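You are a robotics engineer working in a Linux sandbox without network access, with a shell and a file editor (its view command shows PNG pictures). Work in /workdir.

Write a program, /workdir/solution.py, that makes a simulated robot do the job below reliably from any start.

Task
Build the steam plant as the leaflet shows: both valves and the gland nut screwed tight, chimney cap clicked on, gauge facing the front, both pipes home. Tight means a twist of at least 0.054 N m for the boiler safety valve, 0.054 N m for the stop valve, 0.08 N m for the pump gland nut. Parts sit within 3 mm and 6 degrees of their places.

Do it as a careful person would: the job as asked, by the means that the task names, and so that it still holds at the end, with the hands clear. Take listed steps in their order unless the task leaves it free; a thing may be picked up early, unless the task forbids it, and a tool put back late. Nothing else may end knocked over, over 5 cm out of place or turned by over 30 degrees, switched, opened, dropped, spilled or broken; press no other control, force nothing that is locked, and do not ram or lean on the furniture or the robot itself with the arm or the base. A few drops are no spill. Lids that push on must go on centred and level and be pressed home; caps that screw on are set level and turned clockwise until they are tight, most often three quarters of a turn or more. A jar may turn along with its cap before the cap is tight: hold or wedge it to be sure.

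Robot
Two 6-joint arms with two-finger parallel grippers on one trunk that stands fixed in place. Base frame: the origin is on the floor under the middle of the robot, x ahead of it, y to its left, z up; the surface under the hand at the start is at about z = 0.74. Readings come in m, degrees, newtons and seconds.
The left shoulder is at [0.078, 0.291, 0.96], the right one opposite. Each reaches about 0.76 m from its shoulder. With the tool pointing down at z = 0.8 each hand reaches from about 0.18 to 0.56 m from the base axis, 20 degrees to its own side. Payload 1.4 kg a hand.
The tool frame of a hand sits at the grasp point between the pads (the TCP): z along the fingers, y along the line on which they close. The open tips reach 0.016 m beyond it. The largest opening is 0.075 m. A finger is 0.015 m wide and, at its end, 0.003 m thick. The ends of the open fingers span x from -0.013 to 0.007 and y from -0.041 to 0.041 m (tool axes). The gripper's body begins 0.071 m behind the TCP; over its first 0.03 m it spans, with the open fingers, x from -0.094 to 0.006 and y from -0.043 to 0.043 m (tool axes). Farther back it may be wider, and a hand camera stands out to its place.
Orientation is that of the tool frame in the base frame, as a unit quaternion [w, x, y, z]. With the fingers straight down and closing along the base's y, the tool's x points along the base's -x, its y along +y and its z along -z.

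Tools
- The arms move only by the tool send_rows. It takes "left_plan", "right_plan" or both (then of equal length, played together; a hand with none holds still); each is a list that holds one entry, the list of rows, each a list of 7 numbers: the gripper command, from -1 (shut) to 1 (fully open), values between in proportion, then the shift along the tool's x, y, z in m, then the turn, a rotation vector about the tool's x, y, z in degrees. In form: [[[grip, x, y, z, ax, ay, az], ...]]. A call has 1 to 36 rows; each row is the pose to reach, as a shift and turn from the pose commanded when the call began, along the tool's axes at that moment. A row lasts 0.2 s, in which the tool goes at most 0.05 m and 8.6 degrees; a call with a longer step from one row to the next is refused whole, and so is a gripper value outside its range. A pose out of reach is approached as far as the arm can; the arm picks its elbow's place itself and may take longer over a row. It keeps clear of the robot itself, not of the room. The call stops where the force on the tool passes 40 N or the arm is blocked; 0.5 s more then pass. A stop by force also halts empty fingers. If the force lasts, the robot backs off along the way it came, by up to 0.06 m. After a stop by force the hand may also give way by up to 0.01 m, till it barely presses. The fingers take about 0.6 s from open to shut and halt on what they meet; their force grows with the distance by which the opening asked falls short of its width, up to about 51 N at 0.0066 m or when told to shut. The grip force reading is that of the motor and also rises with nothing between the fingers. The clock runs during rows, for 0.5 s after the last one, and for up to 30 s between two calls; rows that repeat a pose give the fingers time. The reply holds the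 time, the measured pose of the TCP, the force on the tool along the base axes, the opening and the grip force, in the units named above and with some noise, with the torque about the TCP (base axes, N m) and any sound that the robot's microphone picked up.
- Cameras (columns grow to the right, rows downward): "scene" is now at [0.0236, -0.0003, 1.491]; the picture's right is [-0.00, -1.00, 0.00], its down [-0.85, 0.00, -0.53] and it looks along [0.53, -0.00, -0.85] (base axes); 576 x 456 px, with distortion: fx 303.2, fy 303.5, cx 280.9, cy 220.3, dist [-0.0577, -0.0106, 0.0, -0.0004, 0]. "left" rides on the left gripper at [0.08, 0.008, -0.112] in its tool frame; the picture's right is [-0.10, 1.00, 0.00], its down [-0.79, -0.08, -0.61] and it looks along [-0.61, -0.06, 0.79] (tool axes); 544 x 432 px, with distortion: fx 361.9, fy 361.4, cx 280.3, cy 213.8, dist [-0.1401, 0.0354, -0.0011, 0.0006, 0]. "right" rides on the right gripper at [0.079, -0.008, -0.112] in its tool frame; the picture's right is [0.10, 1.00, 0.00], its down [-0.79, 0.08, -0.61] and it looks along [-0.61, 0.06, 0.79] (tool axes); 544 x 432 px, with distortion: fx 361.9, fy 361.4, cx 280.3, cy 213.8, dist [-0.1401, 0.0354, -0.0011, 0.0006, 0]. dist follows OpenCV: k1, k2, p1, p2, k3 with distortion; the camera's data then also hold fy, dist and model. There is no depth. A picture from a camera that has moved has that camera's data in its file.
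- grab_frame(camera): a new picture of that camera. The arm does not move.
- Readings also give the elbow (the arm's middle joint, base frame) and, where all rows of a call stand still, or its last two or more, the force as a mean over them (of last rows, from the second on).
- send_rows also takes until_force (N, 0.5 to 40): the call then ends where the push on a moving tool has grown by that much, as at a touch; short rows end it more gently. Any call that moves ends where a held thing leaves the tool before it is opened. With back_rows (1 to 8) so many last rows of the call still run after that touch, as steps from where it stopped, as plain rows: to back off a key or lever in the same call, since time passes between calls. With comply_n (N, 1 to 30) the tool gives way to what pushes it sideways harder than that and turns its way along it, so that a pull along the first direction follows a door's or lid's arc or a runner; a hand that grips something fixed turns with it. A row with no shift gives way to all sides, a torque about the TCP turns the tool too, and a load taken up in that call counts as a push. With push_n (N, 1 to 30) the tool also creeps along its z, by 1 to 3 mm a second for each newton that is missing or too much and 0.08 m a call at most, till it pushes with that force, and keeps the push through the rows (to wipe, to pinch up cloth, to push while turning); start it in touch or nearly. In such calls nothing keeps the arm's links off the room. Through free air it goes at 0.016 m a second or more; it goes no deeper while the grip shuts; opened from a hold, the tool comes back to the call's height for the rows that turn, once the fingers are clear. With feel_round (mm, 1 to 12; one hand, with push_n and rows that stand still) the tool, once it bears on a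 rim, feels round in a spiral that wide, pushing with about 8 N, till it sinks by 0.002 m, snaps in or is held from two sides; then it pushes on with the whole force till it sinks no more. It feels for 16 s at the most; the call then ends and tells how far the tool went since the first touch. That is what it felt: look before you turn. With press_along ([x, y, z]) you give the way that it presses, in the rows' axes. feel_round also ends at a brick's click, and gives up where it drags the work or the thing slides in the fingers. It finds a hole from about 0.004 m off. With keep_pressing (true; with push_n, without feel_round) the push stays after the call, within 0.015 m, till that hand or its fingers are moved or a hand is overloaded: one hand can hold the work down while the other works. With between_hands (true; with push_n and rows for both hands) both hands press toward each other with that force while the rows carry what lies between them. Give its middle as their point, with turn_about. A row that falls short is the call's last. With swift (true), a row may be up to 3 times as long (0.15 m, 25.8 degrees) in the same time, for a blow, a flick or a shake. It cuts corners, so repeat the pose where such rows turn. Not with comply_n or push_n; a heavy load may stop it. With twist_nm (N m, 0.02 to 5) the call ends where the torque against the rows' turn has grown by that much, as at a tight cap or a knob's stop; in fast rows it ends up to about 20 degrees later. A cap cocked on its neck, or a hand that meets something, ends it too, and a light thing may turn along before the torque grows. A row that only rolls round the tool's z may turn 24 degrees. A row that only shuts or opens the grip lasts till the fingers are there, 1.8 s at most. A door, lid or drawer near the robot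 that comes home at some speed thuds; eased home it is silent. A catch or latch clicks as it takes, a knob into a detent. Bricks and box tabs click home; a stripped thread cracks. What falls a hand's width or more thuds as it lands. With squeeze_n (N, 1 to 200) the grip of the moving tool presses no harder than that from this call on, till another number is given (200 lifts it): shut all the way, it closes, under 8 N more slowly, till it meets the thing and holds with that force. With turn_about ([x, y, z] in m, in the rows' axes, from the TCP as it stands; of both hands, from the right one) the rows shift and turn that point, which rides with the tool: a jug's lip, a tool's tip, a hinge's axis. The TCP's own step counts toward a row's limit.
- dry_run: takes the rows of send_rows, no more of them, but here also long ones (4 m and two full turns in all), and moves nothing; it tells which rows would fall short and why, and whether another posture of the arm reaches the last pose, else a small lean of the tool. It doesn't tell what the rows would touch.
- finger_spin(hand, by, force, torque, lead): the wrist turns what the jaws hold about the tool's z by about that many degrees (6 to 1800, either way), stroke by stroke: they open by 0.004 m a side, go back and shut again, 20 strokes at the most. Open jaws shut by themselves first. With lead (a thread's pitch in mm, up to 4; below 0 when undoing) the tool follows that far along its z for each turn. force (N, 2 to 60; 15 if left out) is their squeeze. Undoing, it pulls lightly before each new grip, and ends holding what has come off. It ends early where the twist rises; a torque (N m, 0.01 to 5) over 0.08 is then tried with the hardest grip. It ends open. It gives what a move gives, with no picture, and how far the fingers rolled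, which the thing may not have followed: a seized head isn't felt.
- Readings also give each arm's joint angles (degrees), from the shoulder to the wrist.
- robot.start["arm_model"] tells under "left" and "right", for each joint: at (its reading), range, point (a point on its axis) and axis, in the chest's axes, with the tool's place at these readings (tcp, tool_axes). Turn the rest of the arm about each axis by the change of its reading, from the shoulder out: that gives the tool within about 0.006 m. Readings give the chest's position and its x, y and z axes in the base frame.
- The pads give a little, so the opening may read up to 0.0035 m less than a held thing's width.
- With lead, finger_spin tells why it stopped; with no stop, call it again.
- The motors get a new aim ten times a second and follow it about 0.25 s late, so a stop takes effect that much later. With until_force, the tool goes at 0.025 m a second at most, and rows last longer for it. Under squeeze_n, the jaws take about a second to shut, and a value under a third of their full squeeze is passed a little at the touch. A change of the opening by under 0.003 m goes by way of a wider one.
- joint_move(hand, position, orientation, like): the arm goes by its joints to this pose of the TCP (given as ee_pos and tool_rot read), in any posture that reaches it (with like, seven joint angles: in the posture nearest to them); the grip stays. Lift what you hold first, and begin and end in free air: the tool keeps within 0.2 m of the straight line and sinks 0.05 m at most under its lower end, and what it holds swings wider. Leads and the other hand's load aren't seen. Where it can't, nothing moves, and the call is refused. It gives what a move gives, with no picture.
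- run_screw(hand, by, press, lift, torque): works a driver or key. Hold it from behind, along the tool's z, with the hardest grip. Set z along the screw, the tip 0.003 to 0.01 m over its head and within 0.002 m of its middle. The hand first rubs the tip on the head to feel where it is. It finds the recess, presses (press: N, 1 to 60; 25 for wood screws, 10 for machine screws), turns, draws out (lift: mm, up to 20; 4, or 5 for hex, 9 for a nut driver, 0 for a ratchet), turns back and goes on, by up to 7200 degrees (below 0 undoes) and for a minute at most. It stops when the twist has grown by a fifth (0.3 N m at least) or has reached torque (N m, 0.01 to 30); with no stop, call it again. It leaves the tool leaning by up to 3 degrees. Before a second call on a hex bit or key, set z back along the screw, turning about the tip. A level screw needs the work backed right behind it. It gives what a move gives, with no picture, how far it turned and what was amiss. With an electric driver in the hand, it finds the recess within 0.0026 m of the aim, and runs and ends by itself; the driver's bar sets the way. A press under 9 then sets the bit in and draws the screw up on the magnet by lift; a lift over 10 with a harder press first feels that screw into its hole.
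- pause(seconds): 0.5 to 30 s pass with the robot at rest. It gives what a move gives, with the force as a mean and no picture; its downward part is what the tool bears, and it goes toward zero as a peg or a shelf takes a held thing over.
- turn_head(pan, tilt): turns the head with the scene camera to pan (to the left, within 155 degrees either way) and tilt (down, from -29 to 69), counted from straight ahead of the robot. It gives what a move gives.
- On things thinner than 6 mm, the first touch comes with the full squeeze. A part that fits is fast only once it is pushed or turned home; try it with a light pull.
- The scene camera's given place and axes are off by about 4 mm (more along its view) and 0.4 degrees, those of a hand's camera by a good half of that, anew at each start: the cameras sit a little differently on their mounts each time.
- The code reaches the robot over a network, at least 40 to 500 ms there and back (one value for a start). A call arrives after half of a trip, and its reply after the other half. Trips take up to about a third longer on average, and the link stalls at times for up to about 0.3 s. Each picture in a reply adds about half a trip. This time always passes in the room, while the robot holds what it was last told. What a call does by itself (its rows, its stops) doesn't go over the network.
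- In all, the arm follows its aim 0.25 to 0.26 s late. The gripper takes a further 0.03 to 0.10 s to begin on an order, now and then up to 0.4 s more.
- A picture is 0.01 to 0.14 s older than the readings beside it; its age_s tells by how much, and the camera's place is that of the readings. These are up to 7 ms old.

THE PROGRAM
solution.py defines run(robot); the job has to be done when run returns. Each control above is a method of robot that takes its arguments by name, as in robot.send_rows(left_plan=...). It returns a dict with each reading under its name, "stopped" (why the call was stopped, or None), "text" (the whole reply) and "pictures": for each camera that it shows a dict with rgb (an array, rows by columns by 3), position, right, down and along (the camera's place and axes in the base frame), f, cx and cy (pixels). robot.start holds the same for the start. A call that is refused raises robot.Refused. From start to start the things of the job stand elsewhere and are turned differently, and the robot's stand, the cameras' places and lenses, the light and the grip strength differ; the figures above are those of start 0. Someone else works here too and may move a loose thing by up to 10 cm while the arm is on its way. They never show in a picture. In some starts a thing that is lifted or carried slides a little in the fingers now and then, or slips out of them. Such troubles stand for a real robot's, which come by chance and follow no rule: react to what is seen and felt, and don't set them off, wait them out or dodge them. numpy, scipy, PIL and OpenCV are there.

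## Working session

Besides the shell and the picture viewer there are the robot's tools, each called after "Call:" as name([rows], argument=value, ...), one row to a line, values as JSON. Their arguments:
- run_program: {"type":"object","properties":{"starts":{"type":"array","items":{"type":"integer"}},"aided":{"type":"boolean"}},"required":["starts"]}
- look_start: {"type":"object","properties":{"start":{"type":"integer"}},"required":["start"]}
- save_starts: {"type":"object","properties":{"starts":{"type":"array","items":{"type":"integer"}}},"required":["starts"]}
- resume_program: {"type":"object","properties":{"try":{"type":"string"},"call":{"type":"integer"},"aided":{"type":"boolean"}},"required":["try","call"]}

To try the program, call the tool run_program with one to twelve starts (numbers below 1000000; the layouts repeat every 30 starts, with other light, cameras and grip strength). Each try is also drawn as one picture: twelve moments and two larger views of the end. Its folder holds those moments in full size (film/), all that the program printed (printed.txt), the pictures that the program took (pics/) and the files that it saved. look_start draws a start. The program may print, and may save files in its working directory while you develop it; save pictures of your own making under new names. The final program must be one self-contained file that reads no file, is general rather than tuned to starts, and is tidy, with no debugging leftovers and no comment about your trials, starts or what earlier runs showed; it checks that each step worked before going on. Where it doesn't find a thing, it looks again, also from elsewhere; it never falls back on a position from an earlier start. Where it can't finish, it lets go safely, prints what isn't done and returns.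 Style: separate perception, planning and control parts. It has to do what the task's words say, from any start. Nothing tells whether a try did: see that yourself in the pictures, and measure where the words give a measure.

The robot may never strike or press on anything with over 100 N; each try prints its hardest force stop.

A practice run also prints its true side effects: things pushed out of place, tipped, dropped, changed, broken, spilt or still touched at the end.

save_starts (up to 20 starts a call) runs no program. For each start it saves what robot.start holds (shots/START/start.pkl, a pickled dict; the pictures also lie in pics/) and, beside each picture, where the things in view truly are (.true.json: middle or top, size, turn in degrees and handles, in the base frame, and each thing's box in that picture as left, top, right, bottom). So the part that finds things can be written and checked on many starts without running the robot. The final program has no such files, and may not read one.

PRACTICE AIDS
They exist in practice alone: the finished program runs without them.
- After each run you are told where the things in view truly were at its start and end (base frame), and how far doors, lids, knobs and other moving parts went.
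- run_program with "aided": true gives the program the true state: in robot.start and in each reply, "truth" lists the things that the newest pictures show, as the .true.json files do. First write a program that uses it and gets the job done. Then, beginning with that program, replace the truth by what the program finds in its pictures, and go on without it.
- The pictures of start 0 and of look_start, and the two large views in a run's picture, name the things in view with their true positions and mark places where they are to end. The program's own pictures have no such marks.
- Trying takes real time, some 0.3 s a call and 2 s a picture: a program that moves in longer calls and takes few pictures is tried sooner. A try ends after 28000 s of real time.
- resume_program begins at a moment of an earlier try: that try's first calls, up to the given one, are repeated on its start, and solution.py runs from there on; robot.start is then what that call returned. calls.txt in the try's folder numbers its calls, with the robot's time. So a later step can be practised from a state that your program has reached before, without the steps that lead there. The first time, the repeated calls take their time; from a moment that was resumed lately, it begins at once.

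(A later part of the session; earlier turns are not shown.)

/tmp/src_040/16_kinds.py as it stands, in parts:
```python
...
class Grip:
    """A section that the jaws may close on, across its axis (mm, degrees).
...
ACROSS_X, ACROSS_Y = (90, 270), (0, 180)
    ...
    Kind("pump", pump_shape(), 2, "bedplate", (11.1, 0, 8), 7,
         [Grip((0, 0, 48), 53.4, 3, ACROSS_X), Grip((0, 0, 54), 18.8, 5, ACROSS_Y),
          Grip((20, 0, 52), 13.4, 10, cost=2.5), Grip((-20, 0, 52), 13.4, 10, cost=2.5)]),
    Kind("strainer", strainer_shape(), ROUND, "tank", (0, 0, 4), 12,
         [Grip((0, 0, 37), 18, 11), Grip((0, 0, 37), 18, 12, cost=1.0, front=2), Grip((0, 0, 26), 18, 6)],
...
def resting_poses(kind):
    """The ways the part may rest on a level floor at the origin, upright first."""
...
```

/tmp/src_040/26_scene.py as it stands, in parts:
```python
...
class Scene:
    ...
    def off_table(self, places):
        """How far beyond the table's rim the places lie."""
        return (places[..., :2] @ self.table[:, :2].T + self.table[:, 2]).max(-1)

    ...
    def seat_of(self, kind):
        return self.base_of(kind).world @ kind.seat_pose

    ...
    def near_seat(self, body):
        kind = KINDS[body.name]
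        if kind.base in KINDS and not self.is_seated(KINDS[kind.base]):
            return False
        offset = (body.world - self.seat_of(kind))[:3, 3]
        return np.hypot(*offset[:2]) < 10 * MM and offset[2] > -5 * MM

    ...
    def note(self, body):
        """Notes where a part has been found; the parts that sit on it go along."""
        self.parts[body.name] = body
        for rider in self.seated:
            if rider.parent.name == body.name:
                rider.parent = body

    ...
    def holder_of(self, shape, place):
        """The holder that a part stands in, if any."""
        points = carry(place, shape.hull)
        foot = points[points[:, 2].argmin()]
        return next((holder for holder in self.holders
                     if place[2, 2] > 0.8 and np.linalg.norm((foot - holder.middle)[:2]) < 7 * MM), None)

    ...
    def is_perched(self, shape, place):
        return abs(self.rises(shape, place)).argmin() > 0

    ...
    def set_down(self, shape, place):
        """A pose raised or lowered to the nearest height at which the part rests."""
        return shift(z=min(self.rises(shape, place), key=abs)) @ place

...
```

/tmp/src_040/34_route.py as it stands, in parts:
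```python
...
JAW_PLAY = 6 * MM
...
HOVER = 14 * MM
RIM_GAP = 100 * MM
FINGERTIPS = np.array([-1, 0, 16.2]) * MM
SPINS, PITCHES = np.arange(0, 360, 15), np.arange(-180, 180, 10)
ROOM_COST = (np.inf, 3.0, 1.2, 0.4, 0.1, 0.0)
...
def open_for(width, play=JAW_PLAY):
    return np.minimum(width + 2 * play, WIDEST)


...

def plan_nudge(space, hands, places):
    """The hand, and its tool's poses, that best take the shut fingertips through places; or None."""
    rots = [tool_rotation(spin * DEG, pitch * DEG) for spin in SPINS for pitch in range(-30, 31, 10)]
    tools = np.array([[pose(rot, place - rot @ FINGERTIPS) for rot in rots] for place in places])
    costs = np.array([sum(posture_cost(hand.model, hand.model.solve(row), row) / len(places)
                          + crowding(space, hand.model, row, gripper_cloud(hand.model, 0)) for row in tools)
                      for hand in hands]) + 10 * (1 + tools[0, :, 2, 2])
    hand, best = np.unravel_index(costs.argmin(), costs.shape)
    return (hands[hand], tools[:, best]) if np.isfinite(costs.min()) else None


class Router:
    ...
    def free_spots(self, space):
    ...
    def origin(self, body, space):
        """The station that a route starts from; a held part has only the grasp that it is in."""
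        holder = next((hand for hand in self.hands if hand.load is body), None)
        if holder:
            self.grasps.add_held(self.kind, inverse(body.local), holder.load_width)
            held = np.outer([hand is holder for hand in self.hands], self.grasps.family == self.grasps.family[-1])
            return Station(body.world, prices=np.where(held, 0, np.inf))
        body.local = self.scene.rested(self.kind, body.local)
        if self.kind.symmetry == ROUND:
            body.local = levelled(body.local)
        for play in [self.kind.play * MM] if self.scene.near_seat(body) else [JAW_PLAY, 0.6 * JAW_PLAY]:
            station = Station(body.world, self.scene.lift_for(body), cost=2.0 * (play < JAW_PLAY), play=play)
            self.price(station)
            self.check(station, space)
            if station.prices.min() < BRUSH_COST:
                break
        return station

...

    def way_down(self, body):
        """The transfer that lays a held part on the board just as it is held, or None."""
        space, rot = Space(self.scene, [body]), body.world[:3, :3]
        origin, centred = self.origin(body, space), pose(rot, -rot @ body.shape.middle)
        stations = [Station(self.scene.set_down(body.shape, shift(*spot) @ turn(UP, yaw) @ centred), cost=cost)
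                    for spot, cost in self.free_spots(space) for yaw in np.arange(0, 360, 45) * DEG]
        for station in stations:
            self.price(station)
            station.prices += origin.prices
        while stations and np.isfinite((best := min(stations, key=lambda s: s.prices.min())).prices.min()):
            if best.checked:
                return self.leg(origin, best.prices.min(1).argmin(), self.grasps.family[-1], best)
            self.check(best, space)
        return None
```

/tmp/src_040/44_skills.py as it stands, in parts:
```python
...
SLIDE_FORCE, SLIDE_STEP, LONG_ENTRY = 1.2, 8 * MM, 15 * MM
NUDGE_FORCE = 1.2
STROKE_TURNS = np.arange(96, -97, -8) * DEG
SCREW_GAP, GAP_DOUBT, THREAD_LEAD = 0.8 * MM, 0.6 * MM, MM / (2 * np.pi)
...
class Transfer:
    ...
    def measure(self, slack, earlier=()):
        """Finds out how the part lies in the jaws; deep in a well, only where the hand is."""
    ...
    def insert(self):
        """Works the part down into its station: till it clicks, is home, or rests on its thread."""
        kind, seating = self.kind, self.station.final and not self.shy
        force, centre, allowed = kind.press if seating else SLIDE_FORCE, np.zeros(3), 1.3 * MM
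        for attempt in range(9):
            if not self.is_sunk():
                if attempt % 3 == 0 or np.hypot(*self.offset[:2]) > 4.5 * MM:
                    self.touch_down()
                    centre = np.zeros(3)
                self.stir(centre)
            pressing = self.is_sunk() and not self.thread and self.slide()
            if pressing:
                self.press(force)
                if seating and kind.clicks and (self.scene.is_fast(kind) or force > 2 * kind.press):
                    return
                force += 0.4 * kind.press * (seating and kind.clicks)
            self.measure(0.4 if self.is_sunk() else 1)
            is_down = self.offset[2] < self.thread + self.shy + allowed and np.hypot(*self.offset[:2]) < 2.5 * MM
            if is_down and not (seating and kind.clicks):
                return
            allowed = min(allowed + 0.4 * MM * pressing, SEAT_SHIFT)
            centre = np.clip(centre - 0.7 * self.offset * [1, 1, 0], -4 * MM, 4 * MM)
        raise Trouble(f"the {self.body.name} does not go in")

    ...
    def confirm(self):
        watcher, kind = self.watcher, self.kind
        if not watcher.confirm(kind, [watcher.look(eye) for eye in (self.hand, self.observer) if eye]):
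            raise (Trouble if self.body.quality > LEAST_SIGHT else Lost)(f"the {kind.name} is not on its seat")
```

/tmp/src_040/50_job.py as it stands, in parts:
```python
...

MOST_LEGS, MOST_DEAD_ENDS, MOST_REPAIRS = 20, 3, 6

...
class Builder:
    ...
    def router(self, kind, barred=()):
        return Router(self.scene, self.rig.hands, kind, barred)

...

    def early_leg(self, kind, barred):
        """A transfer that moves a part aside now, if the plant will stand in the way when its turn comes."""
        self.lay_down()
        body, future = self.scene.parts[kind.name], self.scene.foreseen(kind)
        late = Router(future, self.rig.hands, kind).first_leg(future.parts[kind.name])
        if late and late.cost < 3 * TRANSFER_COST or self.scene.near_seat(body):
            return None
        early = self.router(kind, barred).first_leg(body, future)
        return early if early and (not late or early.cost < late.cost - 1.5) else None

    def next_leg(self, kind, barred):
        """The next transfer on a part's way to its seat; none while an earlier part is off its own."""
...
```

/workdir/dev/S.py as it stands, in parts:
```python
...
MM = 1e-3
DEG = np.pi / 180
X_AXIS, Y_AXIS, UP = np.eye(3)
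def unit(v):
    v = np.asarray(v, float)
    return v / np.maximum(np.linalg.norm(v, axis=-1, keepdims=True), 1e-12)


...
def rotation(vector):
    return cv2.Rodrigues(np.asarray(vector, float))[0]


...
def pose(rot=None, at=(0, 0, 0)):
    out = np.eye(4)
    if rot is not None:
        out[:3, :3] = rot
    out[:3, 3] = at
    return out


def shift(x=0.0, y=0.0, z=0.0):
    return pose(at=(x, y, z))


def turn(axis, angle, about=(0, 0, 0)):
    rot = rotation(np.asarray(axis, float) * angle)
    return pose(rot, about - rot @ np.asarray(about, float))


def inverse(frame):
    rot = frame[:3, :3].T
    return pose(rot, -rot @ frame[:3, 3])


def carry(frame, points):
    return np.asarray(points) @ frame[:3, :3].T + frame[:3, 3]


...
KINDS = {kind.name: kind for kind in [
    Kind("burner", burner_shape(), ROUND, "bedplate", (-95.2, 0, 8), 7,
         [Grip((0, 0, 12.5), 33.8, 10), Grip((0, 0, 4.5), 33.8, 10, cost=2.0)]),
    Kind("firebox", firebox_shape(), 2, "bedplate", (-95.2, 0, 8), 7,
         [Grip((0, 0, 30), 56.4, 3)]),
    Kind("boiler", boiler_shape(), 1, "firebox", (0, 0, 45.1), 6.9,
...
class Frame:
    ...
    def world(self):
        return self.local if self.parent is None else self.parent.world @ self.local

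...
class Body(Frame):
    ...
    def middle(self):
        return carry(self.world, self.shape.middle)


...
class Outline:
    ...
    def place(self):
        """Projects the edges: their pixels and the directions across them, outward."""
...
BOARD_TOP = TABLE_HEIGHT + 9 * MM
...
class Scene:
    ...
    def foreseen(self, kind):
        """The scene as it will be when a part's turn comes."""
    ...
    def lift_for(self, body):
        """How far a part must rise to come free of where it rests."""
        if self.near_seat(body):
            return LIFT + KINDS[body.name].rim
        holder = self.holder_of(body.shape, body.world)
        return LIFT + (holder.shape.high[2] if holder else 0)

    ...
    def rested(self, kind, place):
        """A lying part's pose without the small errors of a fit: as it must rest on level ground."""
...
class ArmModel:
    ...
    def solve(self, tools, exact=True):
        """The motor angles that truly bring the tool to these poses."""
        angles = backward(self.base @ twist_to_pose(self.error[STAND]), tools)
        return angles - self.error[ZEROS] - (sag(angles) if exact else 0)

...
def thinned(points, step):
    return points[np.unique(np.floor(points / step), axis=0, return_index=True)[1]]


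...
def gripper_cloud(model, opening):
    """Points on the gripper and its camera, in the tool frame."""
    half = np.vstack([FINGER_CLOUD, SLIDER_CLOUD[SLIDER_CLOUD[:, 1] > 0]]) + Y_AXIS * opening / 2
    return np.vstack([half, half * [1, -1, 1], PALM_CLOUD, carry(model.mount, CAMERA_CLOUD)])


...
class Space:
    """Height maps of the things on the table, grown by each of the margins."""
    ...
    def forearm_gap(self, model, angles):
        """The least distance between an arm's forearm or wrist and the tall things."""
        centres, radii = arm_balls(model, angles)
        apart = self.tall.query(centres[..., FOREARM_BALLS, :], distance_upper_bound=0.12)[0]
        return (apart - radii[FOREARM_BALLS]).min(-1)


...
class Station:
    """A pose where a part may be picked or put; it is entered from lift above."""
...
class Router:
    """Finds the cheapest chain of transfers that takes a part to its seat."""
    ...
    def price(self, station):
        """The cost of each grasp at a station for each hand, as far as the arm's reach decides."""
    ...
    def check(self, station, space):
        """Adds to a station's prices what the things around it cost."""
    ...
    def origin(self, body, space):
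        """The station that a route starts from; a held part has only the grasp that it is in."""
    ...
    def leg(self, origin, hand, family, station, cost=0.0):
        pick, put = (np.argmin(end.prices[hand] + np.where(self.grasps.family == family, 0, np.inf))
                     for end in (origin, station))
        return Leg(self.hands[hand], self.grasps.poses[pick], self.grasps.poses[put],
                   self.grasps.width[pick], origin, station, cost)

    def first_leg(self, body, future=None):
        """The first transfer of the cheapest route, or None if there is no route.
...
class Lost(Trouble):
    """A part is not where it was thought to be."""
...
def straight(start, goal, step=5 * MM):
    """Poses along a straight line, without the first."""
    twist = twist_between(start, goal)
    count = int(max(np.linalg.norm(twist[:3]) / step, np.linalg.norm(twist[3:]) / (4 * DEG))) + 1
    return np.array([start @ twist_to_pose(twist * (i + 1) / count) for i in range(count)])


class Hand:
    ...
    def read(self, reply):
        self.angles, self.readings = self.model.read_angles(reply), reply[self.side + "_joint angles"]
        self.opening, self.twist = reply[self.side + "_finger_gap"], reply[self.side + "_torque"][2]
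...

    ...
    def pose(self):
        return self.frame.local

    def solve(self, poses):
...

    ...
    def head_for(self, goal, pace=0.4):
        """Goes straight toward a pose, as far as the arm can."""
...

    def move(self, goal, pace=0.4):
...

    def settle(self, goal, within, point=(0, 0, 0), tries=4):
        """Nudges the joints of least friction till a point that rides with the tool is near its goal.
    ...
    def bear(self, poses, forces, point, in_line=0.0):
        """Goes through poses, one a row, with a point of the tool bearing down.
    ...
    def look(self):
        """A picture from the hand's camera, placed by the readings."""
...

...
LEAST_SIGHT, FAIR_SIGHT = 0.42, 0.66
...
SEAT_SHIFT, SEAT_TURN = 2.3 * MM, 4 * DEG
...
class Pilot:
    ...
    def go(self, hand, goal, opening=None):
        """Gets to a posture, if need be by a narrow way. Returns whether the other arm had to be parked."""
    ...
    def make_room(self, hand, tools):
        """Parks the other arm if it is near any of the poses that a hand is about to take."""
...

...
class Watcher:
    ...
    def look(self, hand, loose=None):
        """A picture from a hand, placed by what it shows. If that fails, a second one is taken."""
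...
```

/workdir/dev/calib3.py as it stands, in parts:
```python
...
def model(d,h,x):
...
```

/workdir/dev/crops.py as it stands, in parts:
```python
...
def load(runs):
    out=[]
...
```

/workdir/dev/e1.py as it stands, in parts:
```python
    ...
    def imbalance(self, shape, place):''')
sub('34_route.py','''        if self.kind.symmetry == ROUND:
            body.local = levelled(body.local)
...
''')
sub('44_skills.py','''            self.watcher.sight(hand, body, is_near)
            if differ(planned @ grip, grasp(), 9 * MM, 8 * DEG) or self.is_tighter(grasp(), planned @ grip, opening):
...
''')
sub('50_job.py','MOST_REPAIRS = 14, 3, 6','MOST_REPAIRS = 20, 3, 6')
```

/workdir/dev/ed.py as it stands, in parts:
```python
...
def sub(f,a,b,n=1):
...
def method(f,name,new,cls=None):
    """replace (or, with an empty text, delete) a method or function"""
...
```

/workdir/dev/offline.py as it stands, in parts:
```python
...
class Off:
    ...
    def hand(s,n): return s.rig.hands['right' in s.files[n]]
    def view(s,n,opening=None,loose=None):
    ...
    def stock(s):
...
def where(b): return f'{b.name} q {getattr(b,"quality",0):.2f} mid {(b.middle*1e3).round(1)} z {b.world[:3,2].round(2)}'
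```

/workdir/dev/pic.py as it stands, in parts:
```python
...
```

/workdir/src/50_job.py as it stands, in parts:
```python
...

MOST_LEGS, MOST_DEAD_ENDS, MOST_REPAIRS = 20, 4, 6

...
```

View /tmp/v.jpg

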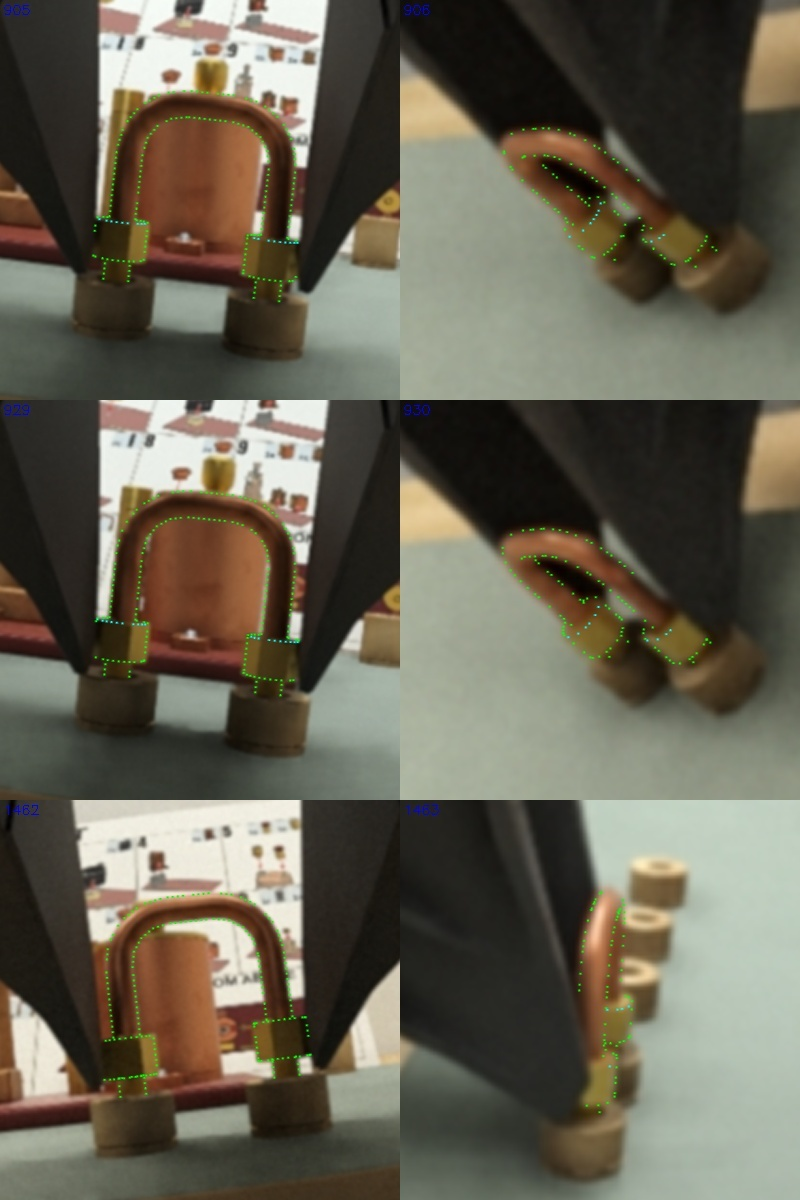

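```bash
cd /workdir; python3 dev/pic.py 042_start239 44 61 63 66 68 105 701 713 723
```

```text
(no output)
```

View /tmp/v.jpg

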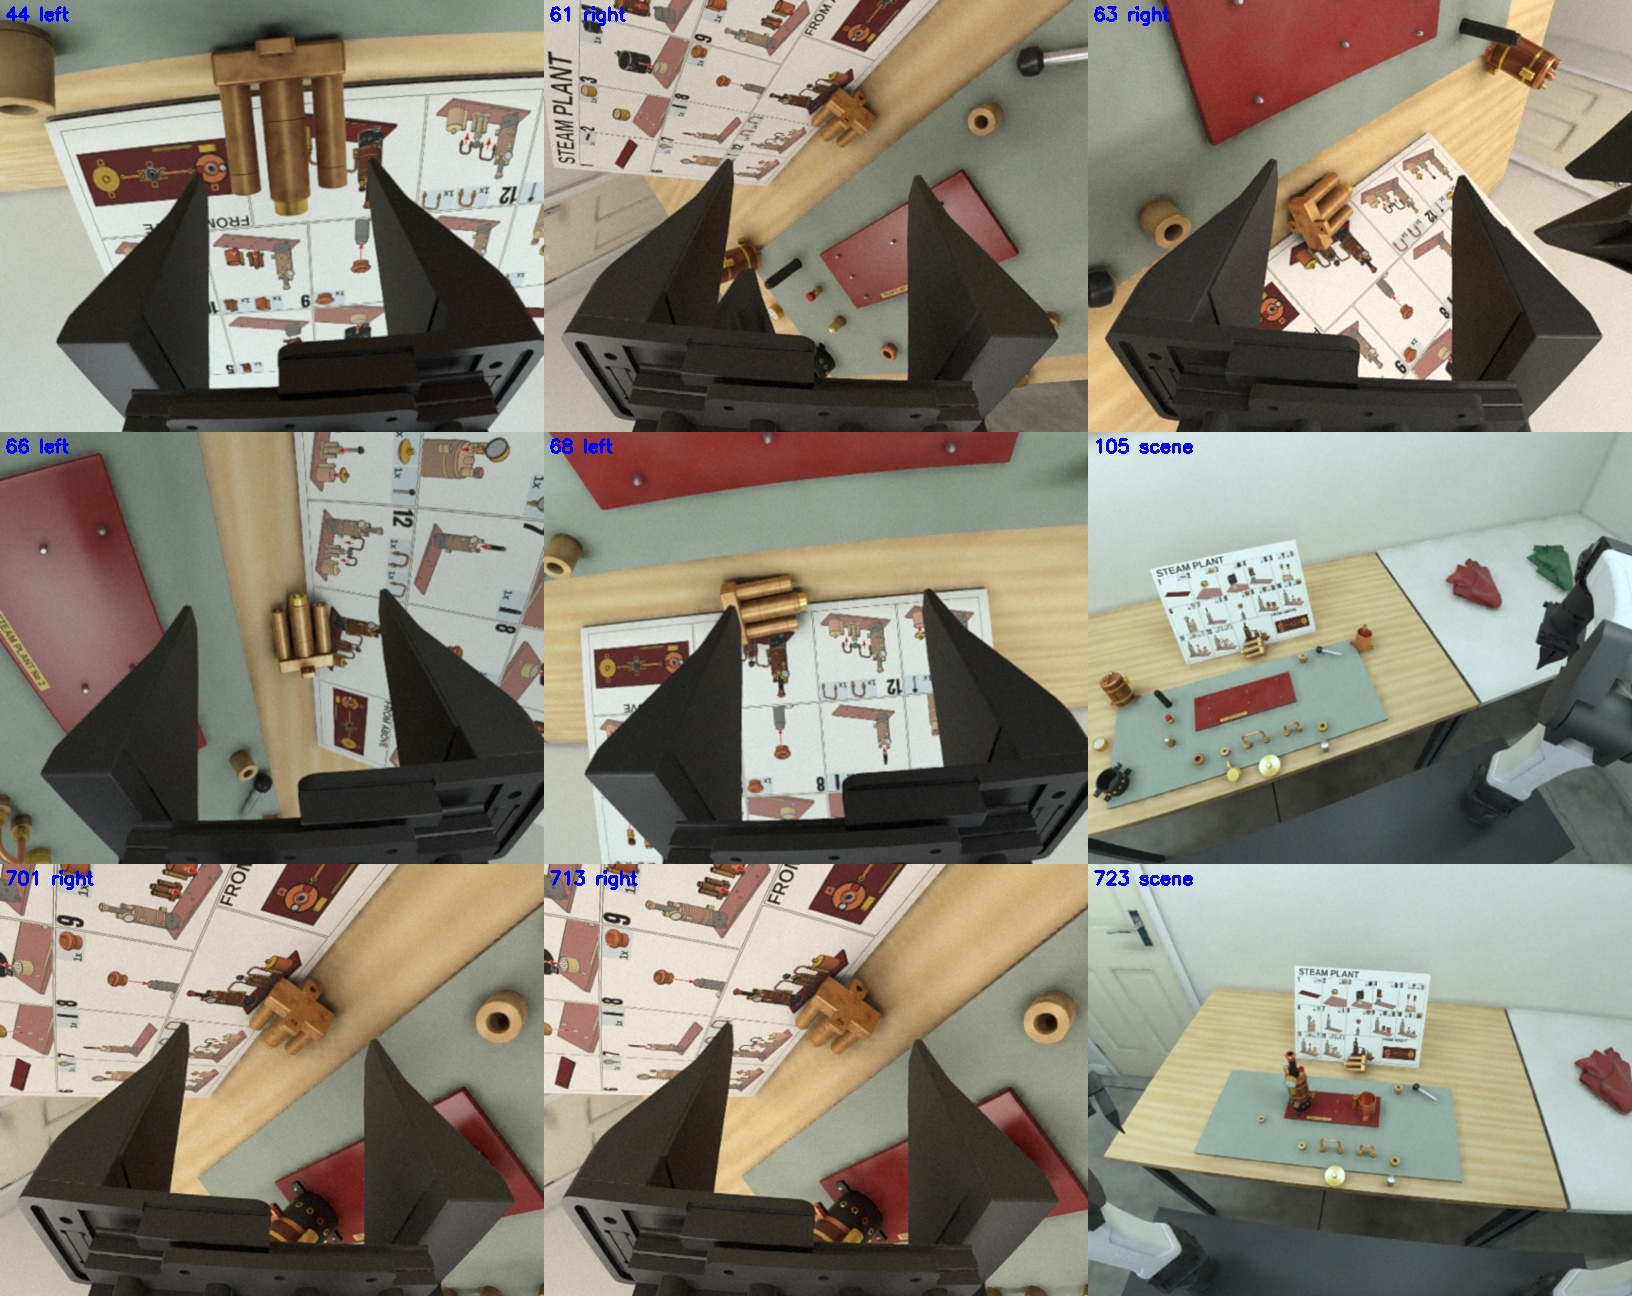

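```bash
cd /workdir/dev; cat > p239.py <<'EOF'
from offline import *
O=Off('042_start239'); sc=O.scene; W=O.watcher
O.survey=[O.view(n,0.) for n in (73,75,77,79,81,83,86,88,90,93,95,98,100,103,105)]
O.stock()
for b in sc.parts.values(): print(where(b))
print('leaflet',sc.leaflet.world.round(3))
pickle.dump({n:(b.world,b.quality) for n,b in sc.parts.items()},open('/tmp/p239.pkl','wb'))
K=KINDS['pump']; g=sc.parts['pump']; print(g.world.round(3))
def say(label,leg,g):
    if leg is None: print(label,'none'); return
    t=g.world@leg.pick
    print(label,leg.hand.side,'cost',round(leg.cost,2),'w',leg.width,'final',leg.station.final,'to',leg.station.place[:3,3].round(3),leg.station.place[:3,2].round(2),'tool z',t[:3,2].round(2),'x',t[:3,0].round(2),'origin min',leg.origin.prices.min(1).round(2))
fut=sc.foreseen(K)
say('late',Router(fut,O.rig.hands,K).first_leg(fut.parts['pump']),g)
say('early',Router(sc,O.rig.hands,K).first_leg(g,fut),g)
R=Router(sc,O.rig.hands,K); sp=Space(sc,[g]); st=Station(g.world); R.price(st); print('reach',np.isfinite(st.prices).sum(1),st.prices.min(1)); R.check(st,sp); print('checked',np.isfinite(st.prices).sum(1),st.prices.min(1))
EOF
time ./py p239.py
```

```text
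boiler q 1.01 mid [649.  455.9 795.7] z [0.23 0.   0.97]
firebox q 1.03 mid [381.  454.2 775.5] z [-0.  0.  1.]
tank q 1.06 mid [ 598.3 -270.2  775. ] z [ 0.09 -0.19  0.98]
pump q 0.81 mid [686.8  71.6 758.4] z [ 0.09  0.98 -0.19]
wide pipe q 1.14 mid [379.3 104.6 781.8] z [-0. -0.  1.]
narrow pipe q 1.08 mid [379.    9.6 775.6] z [-0.  0.  1.]
lid q 1.00 mid [309.7  85.1 758.1] z [-0.27  0.01  0.96]
chimney q 1.20 mid [572.1 330.5 785.7] z [-0. -0.  1.]
ram q 0.82 mid [ 592.  -154.2  757.6] z [0.56 0.82 0.09]
gauge q 0.95 mid [329.2 175.  756. ] z [-0.9  -0.22 -0.37]
burner q 0.87 mid [507.4 514.  748.7] z [ 0. -0.  1.]
strainer q 1.02 mid [307.3 -56.  761.6] z [ 0.   -0.01  1.  ]
cap q 1.12 mid [379.6 249.9 757.1] z [-0.  0.  1.]
gland nut q 1.23 mid [361.7 -65.5 756.7] z [-0. -0.  1.]
stop valve q 1.14 mid [515.  319.4 763.4] z [-0.01  0.    1.  ]
safety valve q 0.82 mid [449.2 318.7 765.2] z [0.15 0.1  0.98]
leaflet [[-0.01  1.    0.    0.71]
 [-1.   -0.01 -0.    0.07]
 [-0.   -0.    1.    0.74]
 [ 0.    0.    0.    1.  ]]
[[ 0.94  0.34  0.09  0.68]
 [-0.02 -0.21  0.98  0.04]
 [ 0.35 -0.92 -0.19  0.77]
 [ 0.    0.    0.    1.  ]]
late none
early none
reach [19 11] [2.43 2.67]
checked [0 0] [inf inf]
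real	0m28.718s
user	0m28.465s
sys	0m0.212s
```

```bash
cd /workdir/dev; cat stub.txt | head -30; sed -n 88,93p ../src/26_scene.py; ls ../runs | tail -16 | head -5; head -3 ../runs/038*/calls.txt; cat > e2.py <<'EOF'
from ed import *
# holder
sub('44_skills.py','''            allowed = min(allowed + 0.4 * MM * pressing, SEAT_SHIFT)
''','''            allowed = min(allowed + leniency * pressing, most)
''')
sub('44_skills.py','''np.zeros(3), 1.3 * MM
        for attempt in range(9):''','''np.zeros(3), 1.3 * MM
        leniency, most = (0.4 * MM, SEAT_SHIFT) if self.station.final else (2 * MM, HOLDER_FALL)
        for attempt in range(9):''')
sub('44_skills.py','NUDGE_FORCE = 1.2\n','NUDGE_FORCE, DRAG_FORCE, HOLDER_FALL = 1.2, 4.0, 5 * MM\n')
sub('44_skills.py','''        """Works the part down into its station: till it clicks, is home, or rests on its thread."""''',
'''        """Works the part down till it clicks, is home or rests on its thread; in a holder it may drop the last bit."""''')
# drag
method('44_skills.py','nudge','''
def drag(watcher, body, start, end, force):
    """The shut fingertips bear on a part and draw it along from one place to another."""
    pilot = watcher.pilot
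    plan = plan_drag(Space(watcher.scene, [body]), pilot.rig.hands, [start + 0.05 * UP, start, end, end + 0.05 * UP])
    if plan is None:
        raise Lost(f"there is no way to get the fingertips onto the {body.name}")
    hand, (above, touching, drawn, clear) = plan
    pilot.make_room(hand, plan[1])
    pilot.go(hand, hand.model.solve(above), 0)
    watcher.look(hand)
    try:
        hand.move(shift(z=8 * MM) @ touching)
        hand.settle(shift(z=5 * MM) @ touching, MM, FINGERTIPS)
        hand.bear(np.array([touching] * 3 + [*straight(touching, drawn, 1.5 * MM), drawn, drawn]), force, FINGERTIPS)
    finally:
        hand.head_for(clear)


def nudge(watcher, kind):
    """Rights a part that hangs askew in its well, by drawing its head to the middle."""
    body = watcher.scene.parts[kind.name]
    head, home = (carry(place, UP * kind.shape.high[2]) for place in (body.world, watcher.scene.seat_of(kind)))
    drag(watcher, body, head, np.r_[(home + 0.2 * (home - head))[:2], head[2]], NUDGE_FORCE)
    watcher.confirm(kind, [])


def draw_out(watcher, body, step):
    """Slides a part along the ground, by its highest point near its middle."""
    points = carry(body.world, body.shape.skin)
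    top = points[np.argmax(points[:, 2] - 0.6 * np.linalg.norm((points - points.mean(0))[:, :2], axis=1))]
    drag(watcher, body, top, top + step + 3 * MM * unit(step), DRAG_FORCE)
''')
sub('34_route.py','def plan_nudge(','def plan_drag(')
method('34_route.py','way_down','''
    def way_down(self, body):
        """The transfer that lays a held part on the board just as it is held, or None.

        If the gripper would touch down first, the part is let go from a little higher."""
        space, rot = Space(self.scene, [body]), body.world[:3, :3]
        origin, centred = self.origin(body, space), pose(rot, -rot @ body.shape.middle)
        hand = origin.prices.min(1).argmin()
        gripper = carry(body.parent.world, gripper_cloud(self.hands[hand].model, open_for(self.grasps.width[-1])))
        fall = max(carry(body.world, body.shape.hull)[:, 2].min() - gripper[:, 2].min() + 1.5 * MM, 0)
        stations = [Station(shift(z=fall) @ self.scene.set_down(body.shape, shift(*spot) @ turn(UP, yaw) @ centred),
                            cost=cost)
                    for spot, cost in self.free_spots(space) for yaw in np.arange(0, 360, 45) * DEG]
        for station in stations:
            self.price(station)
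            station.prices += origin.prices
        while stations and np.isfinite((best := min(stations, key=lambda s: s.prices.min())).prices.min()):
            if best.checked:
                return self.leg(origin, hand, self.grasps.family[-1], best)
            self.check(best, space)
        return None

    def way_out(self, body):
        """The shift along the ground that best lets the jaws get at a low part, if they cannot now; or None."""
        scene, shape, space = self.scene, body.shape, Space(self.scene, [body])
        is_low = abs(body.world[2, 2]) < 0.8 or shape.high[2] < 30 * MM
        if (body.parent or not is_low or scene.near_seat(body) or scene.holder_of(shape, body.world)
                or scene.is_perched(shape, body.world) or np.isfinite(self.origin(body, space).prices.min())):
            return None
        options = [(np.inf, None)]
        for length, yaw in itertools.product(DRAG_LENGTHS, np.arange(0, 360, 30) * DEG):
            step = length * rotation(UP * yaw)[:, 0]
            places = np.array([shift(*(share * step)) @ body.world for share in np.linspace(0, 1, 5)])
            margin, height = space.measure(places, thinned(shape.skin, 4 * MM))
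            is_inward = scene.off_table(body.middle + step) < max(scene.off_table(body.middle), -RIM_GAP)
            if is_inward and margin.min() >= min(margin[0], 2 * MM) and height.min() > height[0] - 2 * MM:
                station = Station(places[-1])
                self.price(station)
                self.check(station, space)
                options.append((station.prices.min() + 40 * length, step))
        return min(options, key=lambda option: option[0])[1]
''')
sub('34_route.py','RIM_GAP = 100 * MM\n','RIM_GAP = 100 * MM\nDRAG_LENGTHS = np.array([12, 20, 30, 45, 65]) * MM\n')
sub('50_job.py','MOST_REPAIRS = 20, 3, 6','MOST_REPAIRS = 20, 4, 6')
sub('50_job.py','''    def early_leg(self, kind, barred):''','''    def set_free(self, kind):
        """Drags a part to where the jaws get at it, if that is what stops them; it must then be found again."""
        body = self.scene.parts[kind.name]
        step = self.router(kind).way_out(body) if body.quality > FAIR_SIGHT else None
        if step is not None:
            draw_out(self.watcher, body, step)
            raise Lost(f"the {kind.name} had to be dragged free")

    def early_leg(self, kind, barred):''')
sub('50_job.py','''        early = self.router(kind, barred).first_leg(body, future)
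''','''        early = self.router(kind, barred).first_leg(body, future)
        if not (early or late):
            self.set_free(kind)
''')
sub('50_job.py','''        if leg is None:
            raise Lost(''','''        if leg is None:
            self.set_free(kind)
            raise Lost(''')
EOF
python3 e2.py && python3 build.py && cat > p239b.py <<'EOF'
from offline import *
O=Off('042_start239'); sc=O.scene; W=O.watcher
for n,(w,q) in pickle.load(open('/tmp/p239.pkl','rb')).items():
    b=Body(n,KINDS[n].shape,w); b.quality=q; sc.note(b)
K=KINDS['pump']; g=sc.parts['pump']
R=Router(sc,O.rig.hands,K); t=time.time()
oc=R.check
def chk(st,sp):
    oc(st,sp); print(((st.place-g.world)[:2,3]*1e3).round(), st.prices.min(1).round(1), end=' | ')
R.check=chk
step=R.way_out(g); print('\nstep',step,time.time()-t)
if step is not None:
    points = carry(g.world, g.shape.skin)
    top = points[np.argmax(points[:, 2] - 0.6 * np.linalg.norm((points - points.mean(0))[:, :2], axis=1))]
    end=top+step
    p=plan_drag(Space(sc,[g]),O.rig.hands,[top+.05*UP,top,end,end+.05*UP]); print(top,points.mean(0),p and (p[0].side,p[1][1].round(2)))
    g.local=shift(*step)@g.local
    fut=sc.foreseen(K); leg=Router(sc,O.rig.hands,K).first_leg(g,fut); print(leg and (leg.cost,leg.width,leg.hand.side))
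EOF
./py p239b.py; cat > p246b.py <<'EOF'
exec(open('p246.py').read().split('for n,m in')[0])
O.hand(1463).opening=.075; w=O.view(1463,.075); v=O.view(1462,.044); h=O.hand(1462)
b.local=inverse(h.pose)@shift(z=4*MM)@tgt; b.parent=h.frame; h.load=b; h.load_width=.0452
t=time.time(); leg=Router(sc,O.rig.hands,K).way_down(b); print(leg and (leg.hand.side,leg.station.place[:3,3].round(4).tolist(),leg.station.prices.min()),time.time()-t)
EOF
./py p246b.py
```

```text
import sys; sys.path.insert(0,'/workdir/dev')
from harness import *
run=full
        self.table = ConvexHull(np.vstack(places)[:, :2]).equations

    def off_table(self, places):
        """How far beyond the table's rim the places lie."""
        return (places[..., :2] @ self.table[:, :2].T + self.table[:, 2]).max(-1)

039_start237
039_start241
039_start245
039_start265
042_start239
1 2.3 s send_rows
2 4.9 s send_rows
3 6.2 s turn_head
[0. 0.] [inf inf] | [0. 0.] [inf inf] | [-6. 10.] [inf inf] | [-10.   6.] [inf inf] | [-12.   0.] [inf inf] | [-10.  -6.] [inf inf] | [ -6. -10.] [inf inf] | [  0. -12.] [inf inf] | [-10.  17.] [inf inf] | [-17.  10.] [inf inf] | [-20.   0.] [inf inf] | [-17. -10.] [inf inf] | [-10. -17.] [inf inf] | [ 0. 30.] [inf inf] | [-15.  26.] [inf inf] | [-26.  15.] [inf inf] | [-30.   0.] [inf inf] | [-26. -15.] [inf inf] | [-15. -26.] [inf inf] | [ 0. 45.] [inf inf] | [-22.  39.] [inf inf] | [-22. -39.] [inf inf] | [-32. -56.] [inf inf] | 
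step None 0.5460081100463867
[[-0.01  1.   -0.    0.38]
 [-1.   -0.01 -0.   -0.09]
 [-0.    0.    1.    0.75]
 [ 0.    0.    0.    1.  ]]
('left', [0.5155, 0.2698, 0.7626], np.float64(1.919135852626011)) 1.0237834453582764
```

```bash
cd /workdir/dev; grep -n "def pump_shape" -A16 ../src/12_parts.py; grep -n "def leaflet_shape" -A12 ../src/12_parts.py; cat > p239c.py <<'EOF'
from offline import *
O=Off('042_start239'); sc=O.scene; W=O.watcher
for n,(w,q) in pickle.load(open('/tmp/p239.pkl','rb')).items():
    b=Body(n,KINDS[n].shape,w); b.quality=q; sc.note(b)
K=KINDS['pump']; g=sc.parts['pump']; g.local=sc.rested(K,g.local)
sp=Space(sc,[g]); print('board',carry(sc.board.world,sc.board.shape.hull)[:,0].max(),'pump x',carry(g.world,K.shape.hull)[:,0].min(),carry(g.world,K.shape.hull)[:,0].max())
for dx in (0,-.025):
  R=Router(sc,O.rig.hands,K); st=Station(shift(dx)@g.world); R.price(st)
  for hi,h in enumerate(O.rig.hands[:1]):
    for i in np.flatnonzero(np.isfinite(st.prices[hi])):
        t=st.place@R.grasps.poses[i]; cl=gripper_cloud(h.model,open_for(R.grasps.width[i]))
        m,hh=sp.measure(t[None],cl)
        print(dx,h.side,'w',R.grasps.width[i],'at',(R.grasps.poses[i][:3,3]*1e3).round(),'z',t[:3,2].round(2),'x',t[:3,0].round(2),'p',st.prices[hi,i].round(1),'m',m[0],'h',(hh[0]*1e3).round(1),'fa',sp.forearm_gap(h.model,h.model.solve(t)).round(3))
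EOF
./py p239c.py | cut -c1-170 | awk 'NR<=20 || NR%2==0'
```

```text
135:def pump_shape(half_x=26.4, half_y=11.4, base=13.3, hole=19.1, reach=25.8, lug=4.5, half_width=6.9, barrel=9.4,
136-               barrel_top=65.8, neck=7.8, neck_bore=5.8, top=72.4, column=6.7, column_x=20,
137-               column_top=61.4, column_bore=4.7):
138-    shape = Shape().box(BRONZE, (-half_x, half_x), (-half_y, half_y), (0, base))
139-    add_lugs(shape, BRONZE, hole, reach, 0, lug, half_width, 2.6)
140-    shape.rod(BRONZE, barrel, base, barrel_top)
141-    shape.tube(BRASS, neck, neck_bore, barrel_top, top, floor=barrel_top + 1)
142-    for side in (1, -1):
143-        shape.tube(BRONZE, column, column_bore, base, column_top, floor=column_top - 10,
144-                   at=(side * column_x, 0, 0))
145-    return shape.done()
146-
147-
148-def tank_shape(radius=24.8, bore=22.6, top=57.7, hole=32.1, reach=38.7, lug=4.9, half_width=6.8, column=6.7,
149-               column_x=-32.9, column_low=0, column_top=61.6, column_bore=4.5, pin=3.9, pin_top=16):
150-    shape = Shape().tube(COPPER, radius, bore, 0, top, floor=4)
151-    add_lugs(shape, COPPER, hole, reach, 0, lug, half_width, 2.6)
39:def leaflet_shape(half_width=210, back=130, top=274):
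40-    side = [(0, 0), (back, top), (back, 0)]
41-    corners = [(x, y, z) for x in (-half_width, half_width) for y, z in side]
42-    return Shape(6 * MM, 3.5 * MM).convex(WHITE, corners, crease=0).done()
43-
44-
45-def holder_shape(radius=9.1, bore=4.1, top=11.3):
46-    return Shape().tube(WOOD, radius, bore, 0, top, floor=3).done()
47-
48-
49-def cup_shape(radius=11.9, bore=6.1, top=25.7):
50-    return holder_shape(radius, bore, top)
51-
board 0.629983493628507 pump x 0.6546707553668052 0.7143633308598341
0 left w 0.0134 at [-27.  -2.  45.] z [0.9  0.43 0.02] x [ 0.41 -0.88  0.25] p 3.9 m 0.0 h -77.8 fa -0.03
0 left w 0.0134 at [-30.  -3.  44.] z [0.9  0.43 0.02] x [ 0.41 -0.88  0.25] p 4.2 m 0.0 h -77.8 fa -0.031
0 left w 0.0134 at [-26.  -2.  44.] z [ 0.82  0.57 -0.03] x [ 0.56 -0.79  0.25] p 4.6 m 0.0 h -73.6 fa -0.034
0 left w 0.0134 at [-28.  -2.  42.] z [ 0.82  0.57 -0.03] x [ 0.56 -0.79  0.25] p 4.9 m 0.0 h -73.5 fa -0.036
0 left w 0.0134 at [-31.  -6.  57.] z [ 0.8  -0.59  0.  ] x [-0.58 -0.78  0.24] p 3.6 m 0.0 h -64.7 fa 0.043
0 left w 0.0134 at [-31.  -6.  55.] z [ 0.89 -0.45 -0.04] x [-0.43 -0.87  0.23] p 3.5 m 0.0 h -63.0 fa 0.049
0 left w 0.0134 at [-31.  -7.  52.] z [ 0.95 -0.29 -0.08] x [-0.27 -0.94  0.22] p 3.4 m 0.0015 h -58.1 fa 0.026
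0 left w 0.0134 at [-29.  -5.  50.] z [ 0.99 -0.12 -0.12] x [-0.1  -0.97  0.2 ] p 2.9 m 0.0 h -55.7 fa 0.005
0 left w 0.0134 at [-31.  -6.  50.] z [ 0.99 -0.12 -0.12] x [-0.1  -0.97  0.2 ] p 3.2 m 0.0 h -55.4 fa 0.005
0 left w 0.0134 at [-31.  -6.  48.] z [ 0.99  0.05 -0.15] x [ 0.08 -0.98  0.18] p 3.2 m 0.006 h -55.4 fa -0.016
0 left w 0.0134 at [-30.  -6.  46.] z [ 0.96  0.22 -0.18] x [ 0.25 -0.96  0.15] p 3.6 m 0.0 h -50.0 fa -0.023
0 left w 0.0134 at [-29.  -9.  50.] z [ 0.92 -0.17 -0.36] x [-0.1  -0.97  0.2 ] p 2.8 m 0.006 h -33.1 fa 0.022
0 left w 0.0134 at [-31.  -6.  47.] z [ 0.9   0.38 -0.2 ] x [-0.41  0.9  -0.12] p 3.5 m 0.0 h -31.2 fa 0.015
0 left w 0.0134 at [-31.  -6.  49.] z [ 0.96  0.22 -0.18] x [-0.25  0.96 -0.15] p 3.2 m 0.003 h -37.2 fa -0.003
0 left w 0.0134 at [-31.  -7.  52.] z [ 0.99  0.05 -0.15] x [-0.08  0.98 -0.18] p 3.0 m 0.0 h -40.3 fa -0.015
0 left w 0.0134 at [-29.  -5.  54.] z [ 0.99 -0.12 -0.12] x [ 0.1   0.97 -0.2 ] p 2.5 m 0.0 h -44.2 fa -0.022
0 left w 0.0134 at [-31.  -7.  54.] z [ 0.99 -0.12 -0.12] x [ 0.1   0.97 -0.2 ] p 2.8 m 0.0 h -43.8 fa -0.023
0 left w 0.0134 at [-31.  -6.  56.] z [ 0.95 -0.29 -0.08] x [ 0.27  0.94 -0.22] p 3.0 m 0.0 h -47.7 fa -0.022
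0 left w 0.0134 at [-29.  -9.  54.] z [ 0.92 -0.17 -0.36] x [ 0.1   0.97 -0.2 ] p 2.4 m 0.006 h -18.7 fa 0.007
-0.025 left w 0.0534 at [-0. -8. 49.] z [ 0.32 -0.55 -0.78] x [-0.22 -0.84  0.5 ] p 1.9 m 0.012 h -13.7 fa inf
-0.025 left w 0.0534 at [-0. -3. 47.] z [ 0.35 -0.39 -0.85] x [-0.16 -0.92  0.36] p 1.1 m 0.006 h -15.7 fa inf
-0.025 left w 0.0534 at [ -0. -13.  48.] z [ 0.35 -0.39 -0.85] x [-0.16 -0.92  0.36] p 1.8 m 0.012 h -10.5 fa inf
-0.025 left w 0.0534 at [-0. -8. 46.] z [ 0.37 -0.23 -0.9 ] x [-0.1  -0.97  0.2 ] p 1.4 m 0.012 h -14.4 fa inf
-0.025 left w 0.0534 at [-0. -8. 51.] z [ 0.35 -0.39 -0.85] x [ 0.16  0.92 -0.36] p 1.7 m 0.012 h -14.0 fa inf
-0.025 left w 0.0534 at [-0. -2. 51.] z [ 0.32 -0.55 -0.78] x [ 0.22  0.84 -0.5 ] p 0.8 m 0.006 h -14.5 fa inf
-0.025 left w 0.0534 at [ -0. -12.  54.] z [ 0.32 -0.55 -0.78] x [ 0.22  0.84 -0.5 ] p 1.7 m 0.012 h -12.1 fa inf
-0.025 left w 0.0534 at [-0. -6. 54.] z [ 0.27 -0.68 -0.68] x [ 0.27  0.73 -0.63] p 1.6 m 0.012 h -14.4 fa inf
-0.025 left w 0.0534 at [-0. -1. 51.] z [ 0.22 -0.8  -0.56] x [ 0.31  0.6  -0.74] p 1.5 m 0.006 h -15.2 fa inf
-0.025 left w 0.0534 at [-0. -9. 58.] z [ 0.22 -0.8  -0.56] x [ 0.31  0.6  -0.74] p 2.5 m 0.012 h -13.1 fa inf
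-0.025 left w 0.0134 at [-30.  -3.  44.] z [0.9  0.43 0.02] x [ 0.41 -0.88  0.25] p 4.9 m 0.0 h -77.8 fa -0.039
-0.025 left w 0.0134 at [-28.  -2.  42.] z [ 0.82  0.57 -0.03] x [ 0.56 -0.79  0.25] p 5.0 m 0.0 h -73.5 fa -0.053
-0.025 left w 0.0134 at [-30.  -6.  46.] z [ 0.96  0.22 -0.18] x [ 0.25 -0.96  0.15] p 3.7 m 0.0 h -50.0 fa -0.046
-0.025 left w 0.0134 at [-31.  -6.  47.] z [ 0.9   0.38 -0.2 ] x [-0.41  0.9  -0.12] p 3.5 m 0.0015 h -37.1 fa 0.001
-0.025 left w 0.0134 at [-31.  -7.  52.] z [ 0.99  0.05 -0.15] x [-0.08  0.98 -0.18] p 3.0 m 0.0 h -42.1 fa -0.037
-0.025 left w 0.0134 at [-31.  -7.  54.] z [ 0.99 -0.12 -0.12] x [ 0.1   0.97 -0.2 ] p 2.9 m 0.0 h -45.2 fa -0.038
```

```bash
cd /workdir/dev; cat > e3.py <<'EOF'
from ed import *
sub('16_kinds.py','''Grip((0, 0, 54), 18.8, 5, ACROSS_Y),
''','''Grip((0, 0, 54), 18.8, 5, ACROSS_Y),
          Grip((0, 0, 48), 51, 3, (70, 110, 250, 290), cost=3.0),
''')
sub('34_route.py','''        for play in [self.kind.play * MM] if self.scene.near_seat(body) else [JAW_PLAY, 0.6 * JAW_PLAY]:
            station = Station(body.world, self.scene.lift_for(body), cost=2.0 * (play < JAW_PLAY), play=play)
''','''        return self.pickup(body, body.world, space)

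    def pickup(self, body, place, space):
        """The station where a part would be picked; where room is short, the jaws open less."""
        for play in [self.kind.play * MM] if self.scene.near_seat(body) else [JAW_PLAY, 0.6 * JAW_PLAY]:
            station = Station(place, self.scene.lift_for(body), cost=2.0 * (play < JAW_PLAY), play=play)
''')
sub('34_route.py','''                station = Station(places[-1])
                self.price(station)
                self.check(station, space)
                options.append((station.prices.min() + 40 * length, step))
''','''                options.append((self.pickup(body, places[-1], space).prices.min() + 40 * length, step))
''')
sub('34_route.py','[12, 20, 30, 45, 65]','[12, 18, 25, 35, 50, 70]')
EOF
python3 e3.py; python3 build.py; ./py p239b.py | tail -8 | cut -c1-2500; cat > gaps.py <<'EOF'
from offline import *
O=Off('042_start239'); sc=O.scene
spot=carry(sc.board.world,np.array([.25,0,0.])); print(spot)
sp=Space(sc)
for k in KINDS.values():
    R=Router(sc,O.rig.hands,k); out=[]
    for rest in resting_poses(k):
        c=[]
        for yaw in (0,60,120,180,240,300):
            pl=shift(spot[0],spot[1],BOARD_TOP)@turn(UP,yaw*DEG)@rest
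            c.append(R.pickup(Body(k.name,k.shape,pl),pl,sp).prices.min() if k.base=='bedplate' or k.base in sc.parts or sc.parts.setdefault(k.base,Body(k.base,KINDS[k.base].shape,np.eye(4))) else 0)
        if max(c)>5: out.append((rest[2,:3].round(2).tolist(),np.round(c).tolist()))
    print(k.name,out)
EOF
./py gaps.py
```

```text
[0. 0.] [inf inf] | [0. 0.] [inf inf] | [-6. 10.] [inf inf] | [-6. 10.] [inf inf] | [-10.   6.] [inf inf] | [-10.   6.] [inf inf] | [-12.   0.] [inf inf] | [-12.   0.] [inf inf] | [-10.  -6.] [inf inf] | [-10.  -6.] [inf inf] | [ -6. -10.] [inf inf] | [ -6. -10.] [inf inf] | [  0. -12.] [inf inf] | [  0. -12.] [inf inf] | [-9. 16.] [inf inf] | [-9. 16.] [inf inf] | [-16.   9.] [inf inf] | [-16.   9.] [inf inf] | [-18.   0.] [inf inf] | [-18.   0.] [inf inf] | [-16.  -9.] [inf inf] | [-16.  -9.] [inf inf] | [ -9. -16.] [inf inf] | [ -9. -16.] [inf inf] | [  0. -18.] [inf inf] | [  0. -18.] [inf inf] | [-12.  22.] [inf inf] | [-12.  22.] [inf inf] | [-22.  12.] [inf inf] | [-22.  12.] [inf inf] | [-25.   0.] [inf inf] | [-25.   0.] [inf inf] | [-22. -13.] [inf inf] | [-22. -13.] [inf inf] | [-12. -22.] [inf inf] | [-12. -22.] [inf inf] | [-17.  30.] [8.7 inf] | [-17.  30.] [8.9 inf] | [-30.  17.] [inf inf] | [-30.  17.] [inf inf] | [-30. -18.] [inf inf] | [-30. -18.] [inf inf] | [-18. -30.] [inf inf] | [-18. -30.] [inf inf] | [  0. -35.] [inf inf] | [  0. -35.] [inf inf] | [-25.  43.] [inf inf] | [-25.  43.] [inf inf] | [-25. -43.] [inf inf] | [-25. -43.] [inf inf] | [ 0. 70.] [inf inf] | [ 0. 70.] [inf inf] | [  0. -70.] [inf inf] | [  0. -70.] [inf inf] | 
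step [-0.02  0.03  0.  ] 1.032881498336792
[0.68 0.05 0.79] [0.69 0.06 0.76] None
(np.float64(35.024676043506574), np.float64(0.0534), 'left')
[ 0.48 -0.13  0.74]
burner []
firebox [([-0.94, -0.34, -0.0], [1.0, 1.0, 9.0, 2.0, 2.0, 1.0]), ([-1.0, 0.07, 0.0], [1.0, 1.0, 2.0, inf, 2.0, 1.0])]
boiler []
safety valve []
stop valve []
gauge []
chimney []
cap []
tank []
pump []
strainer []
gland nut [([0.0, 0.0, -1.0], [7.0, 7.0, 7.0, 7.0, 7.0, 7.0])]
lid []
ram []
wide pipe []
narrow pipe []
```

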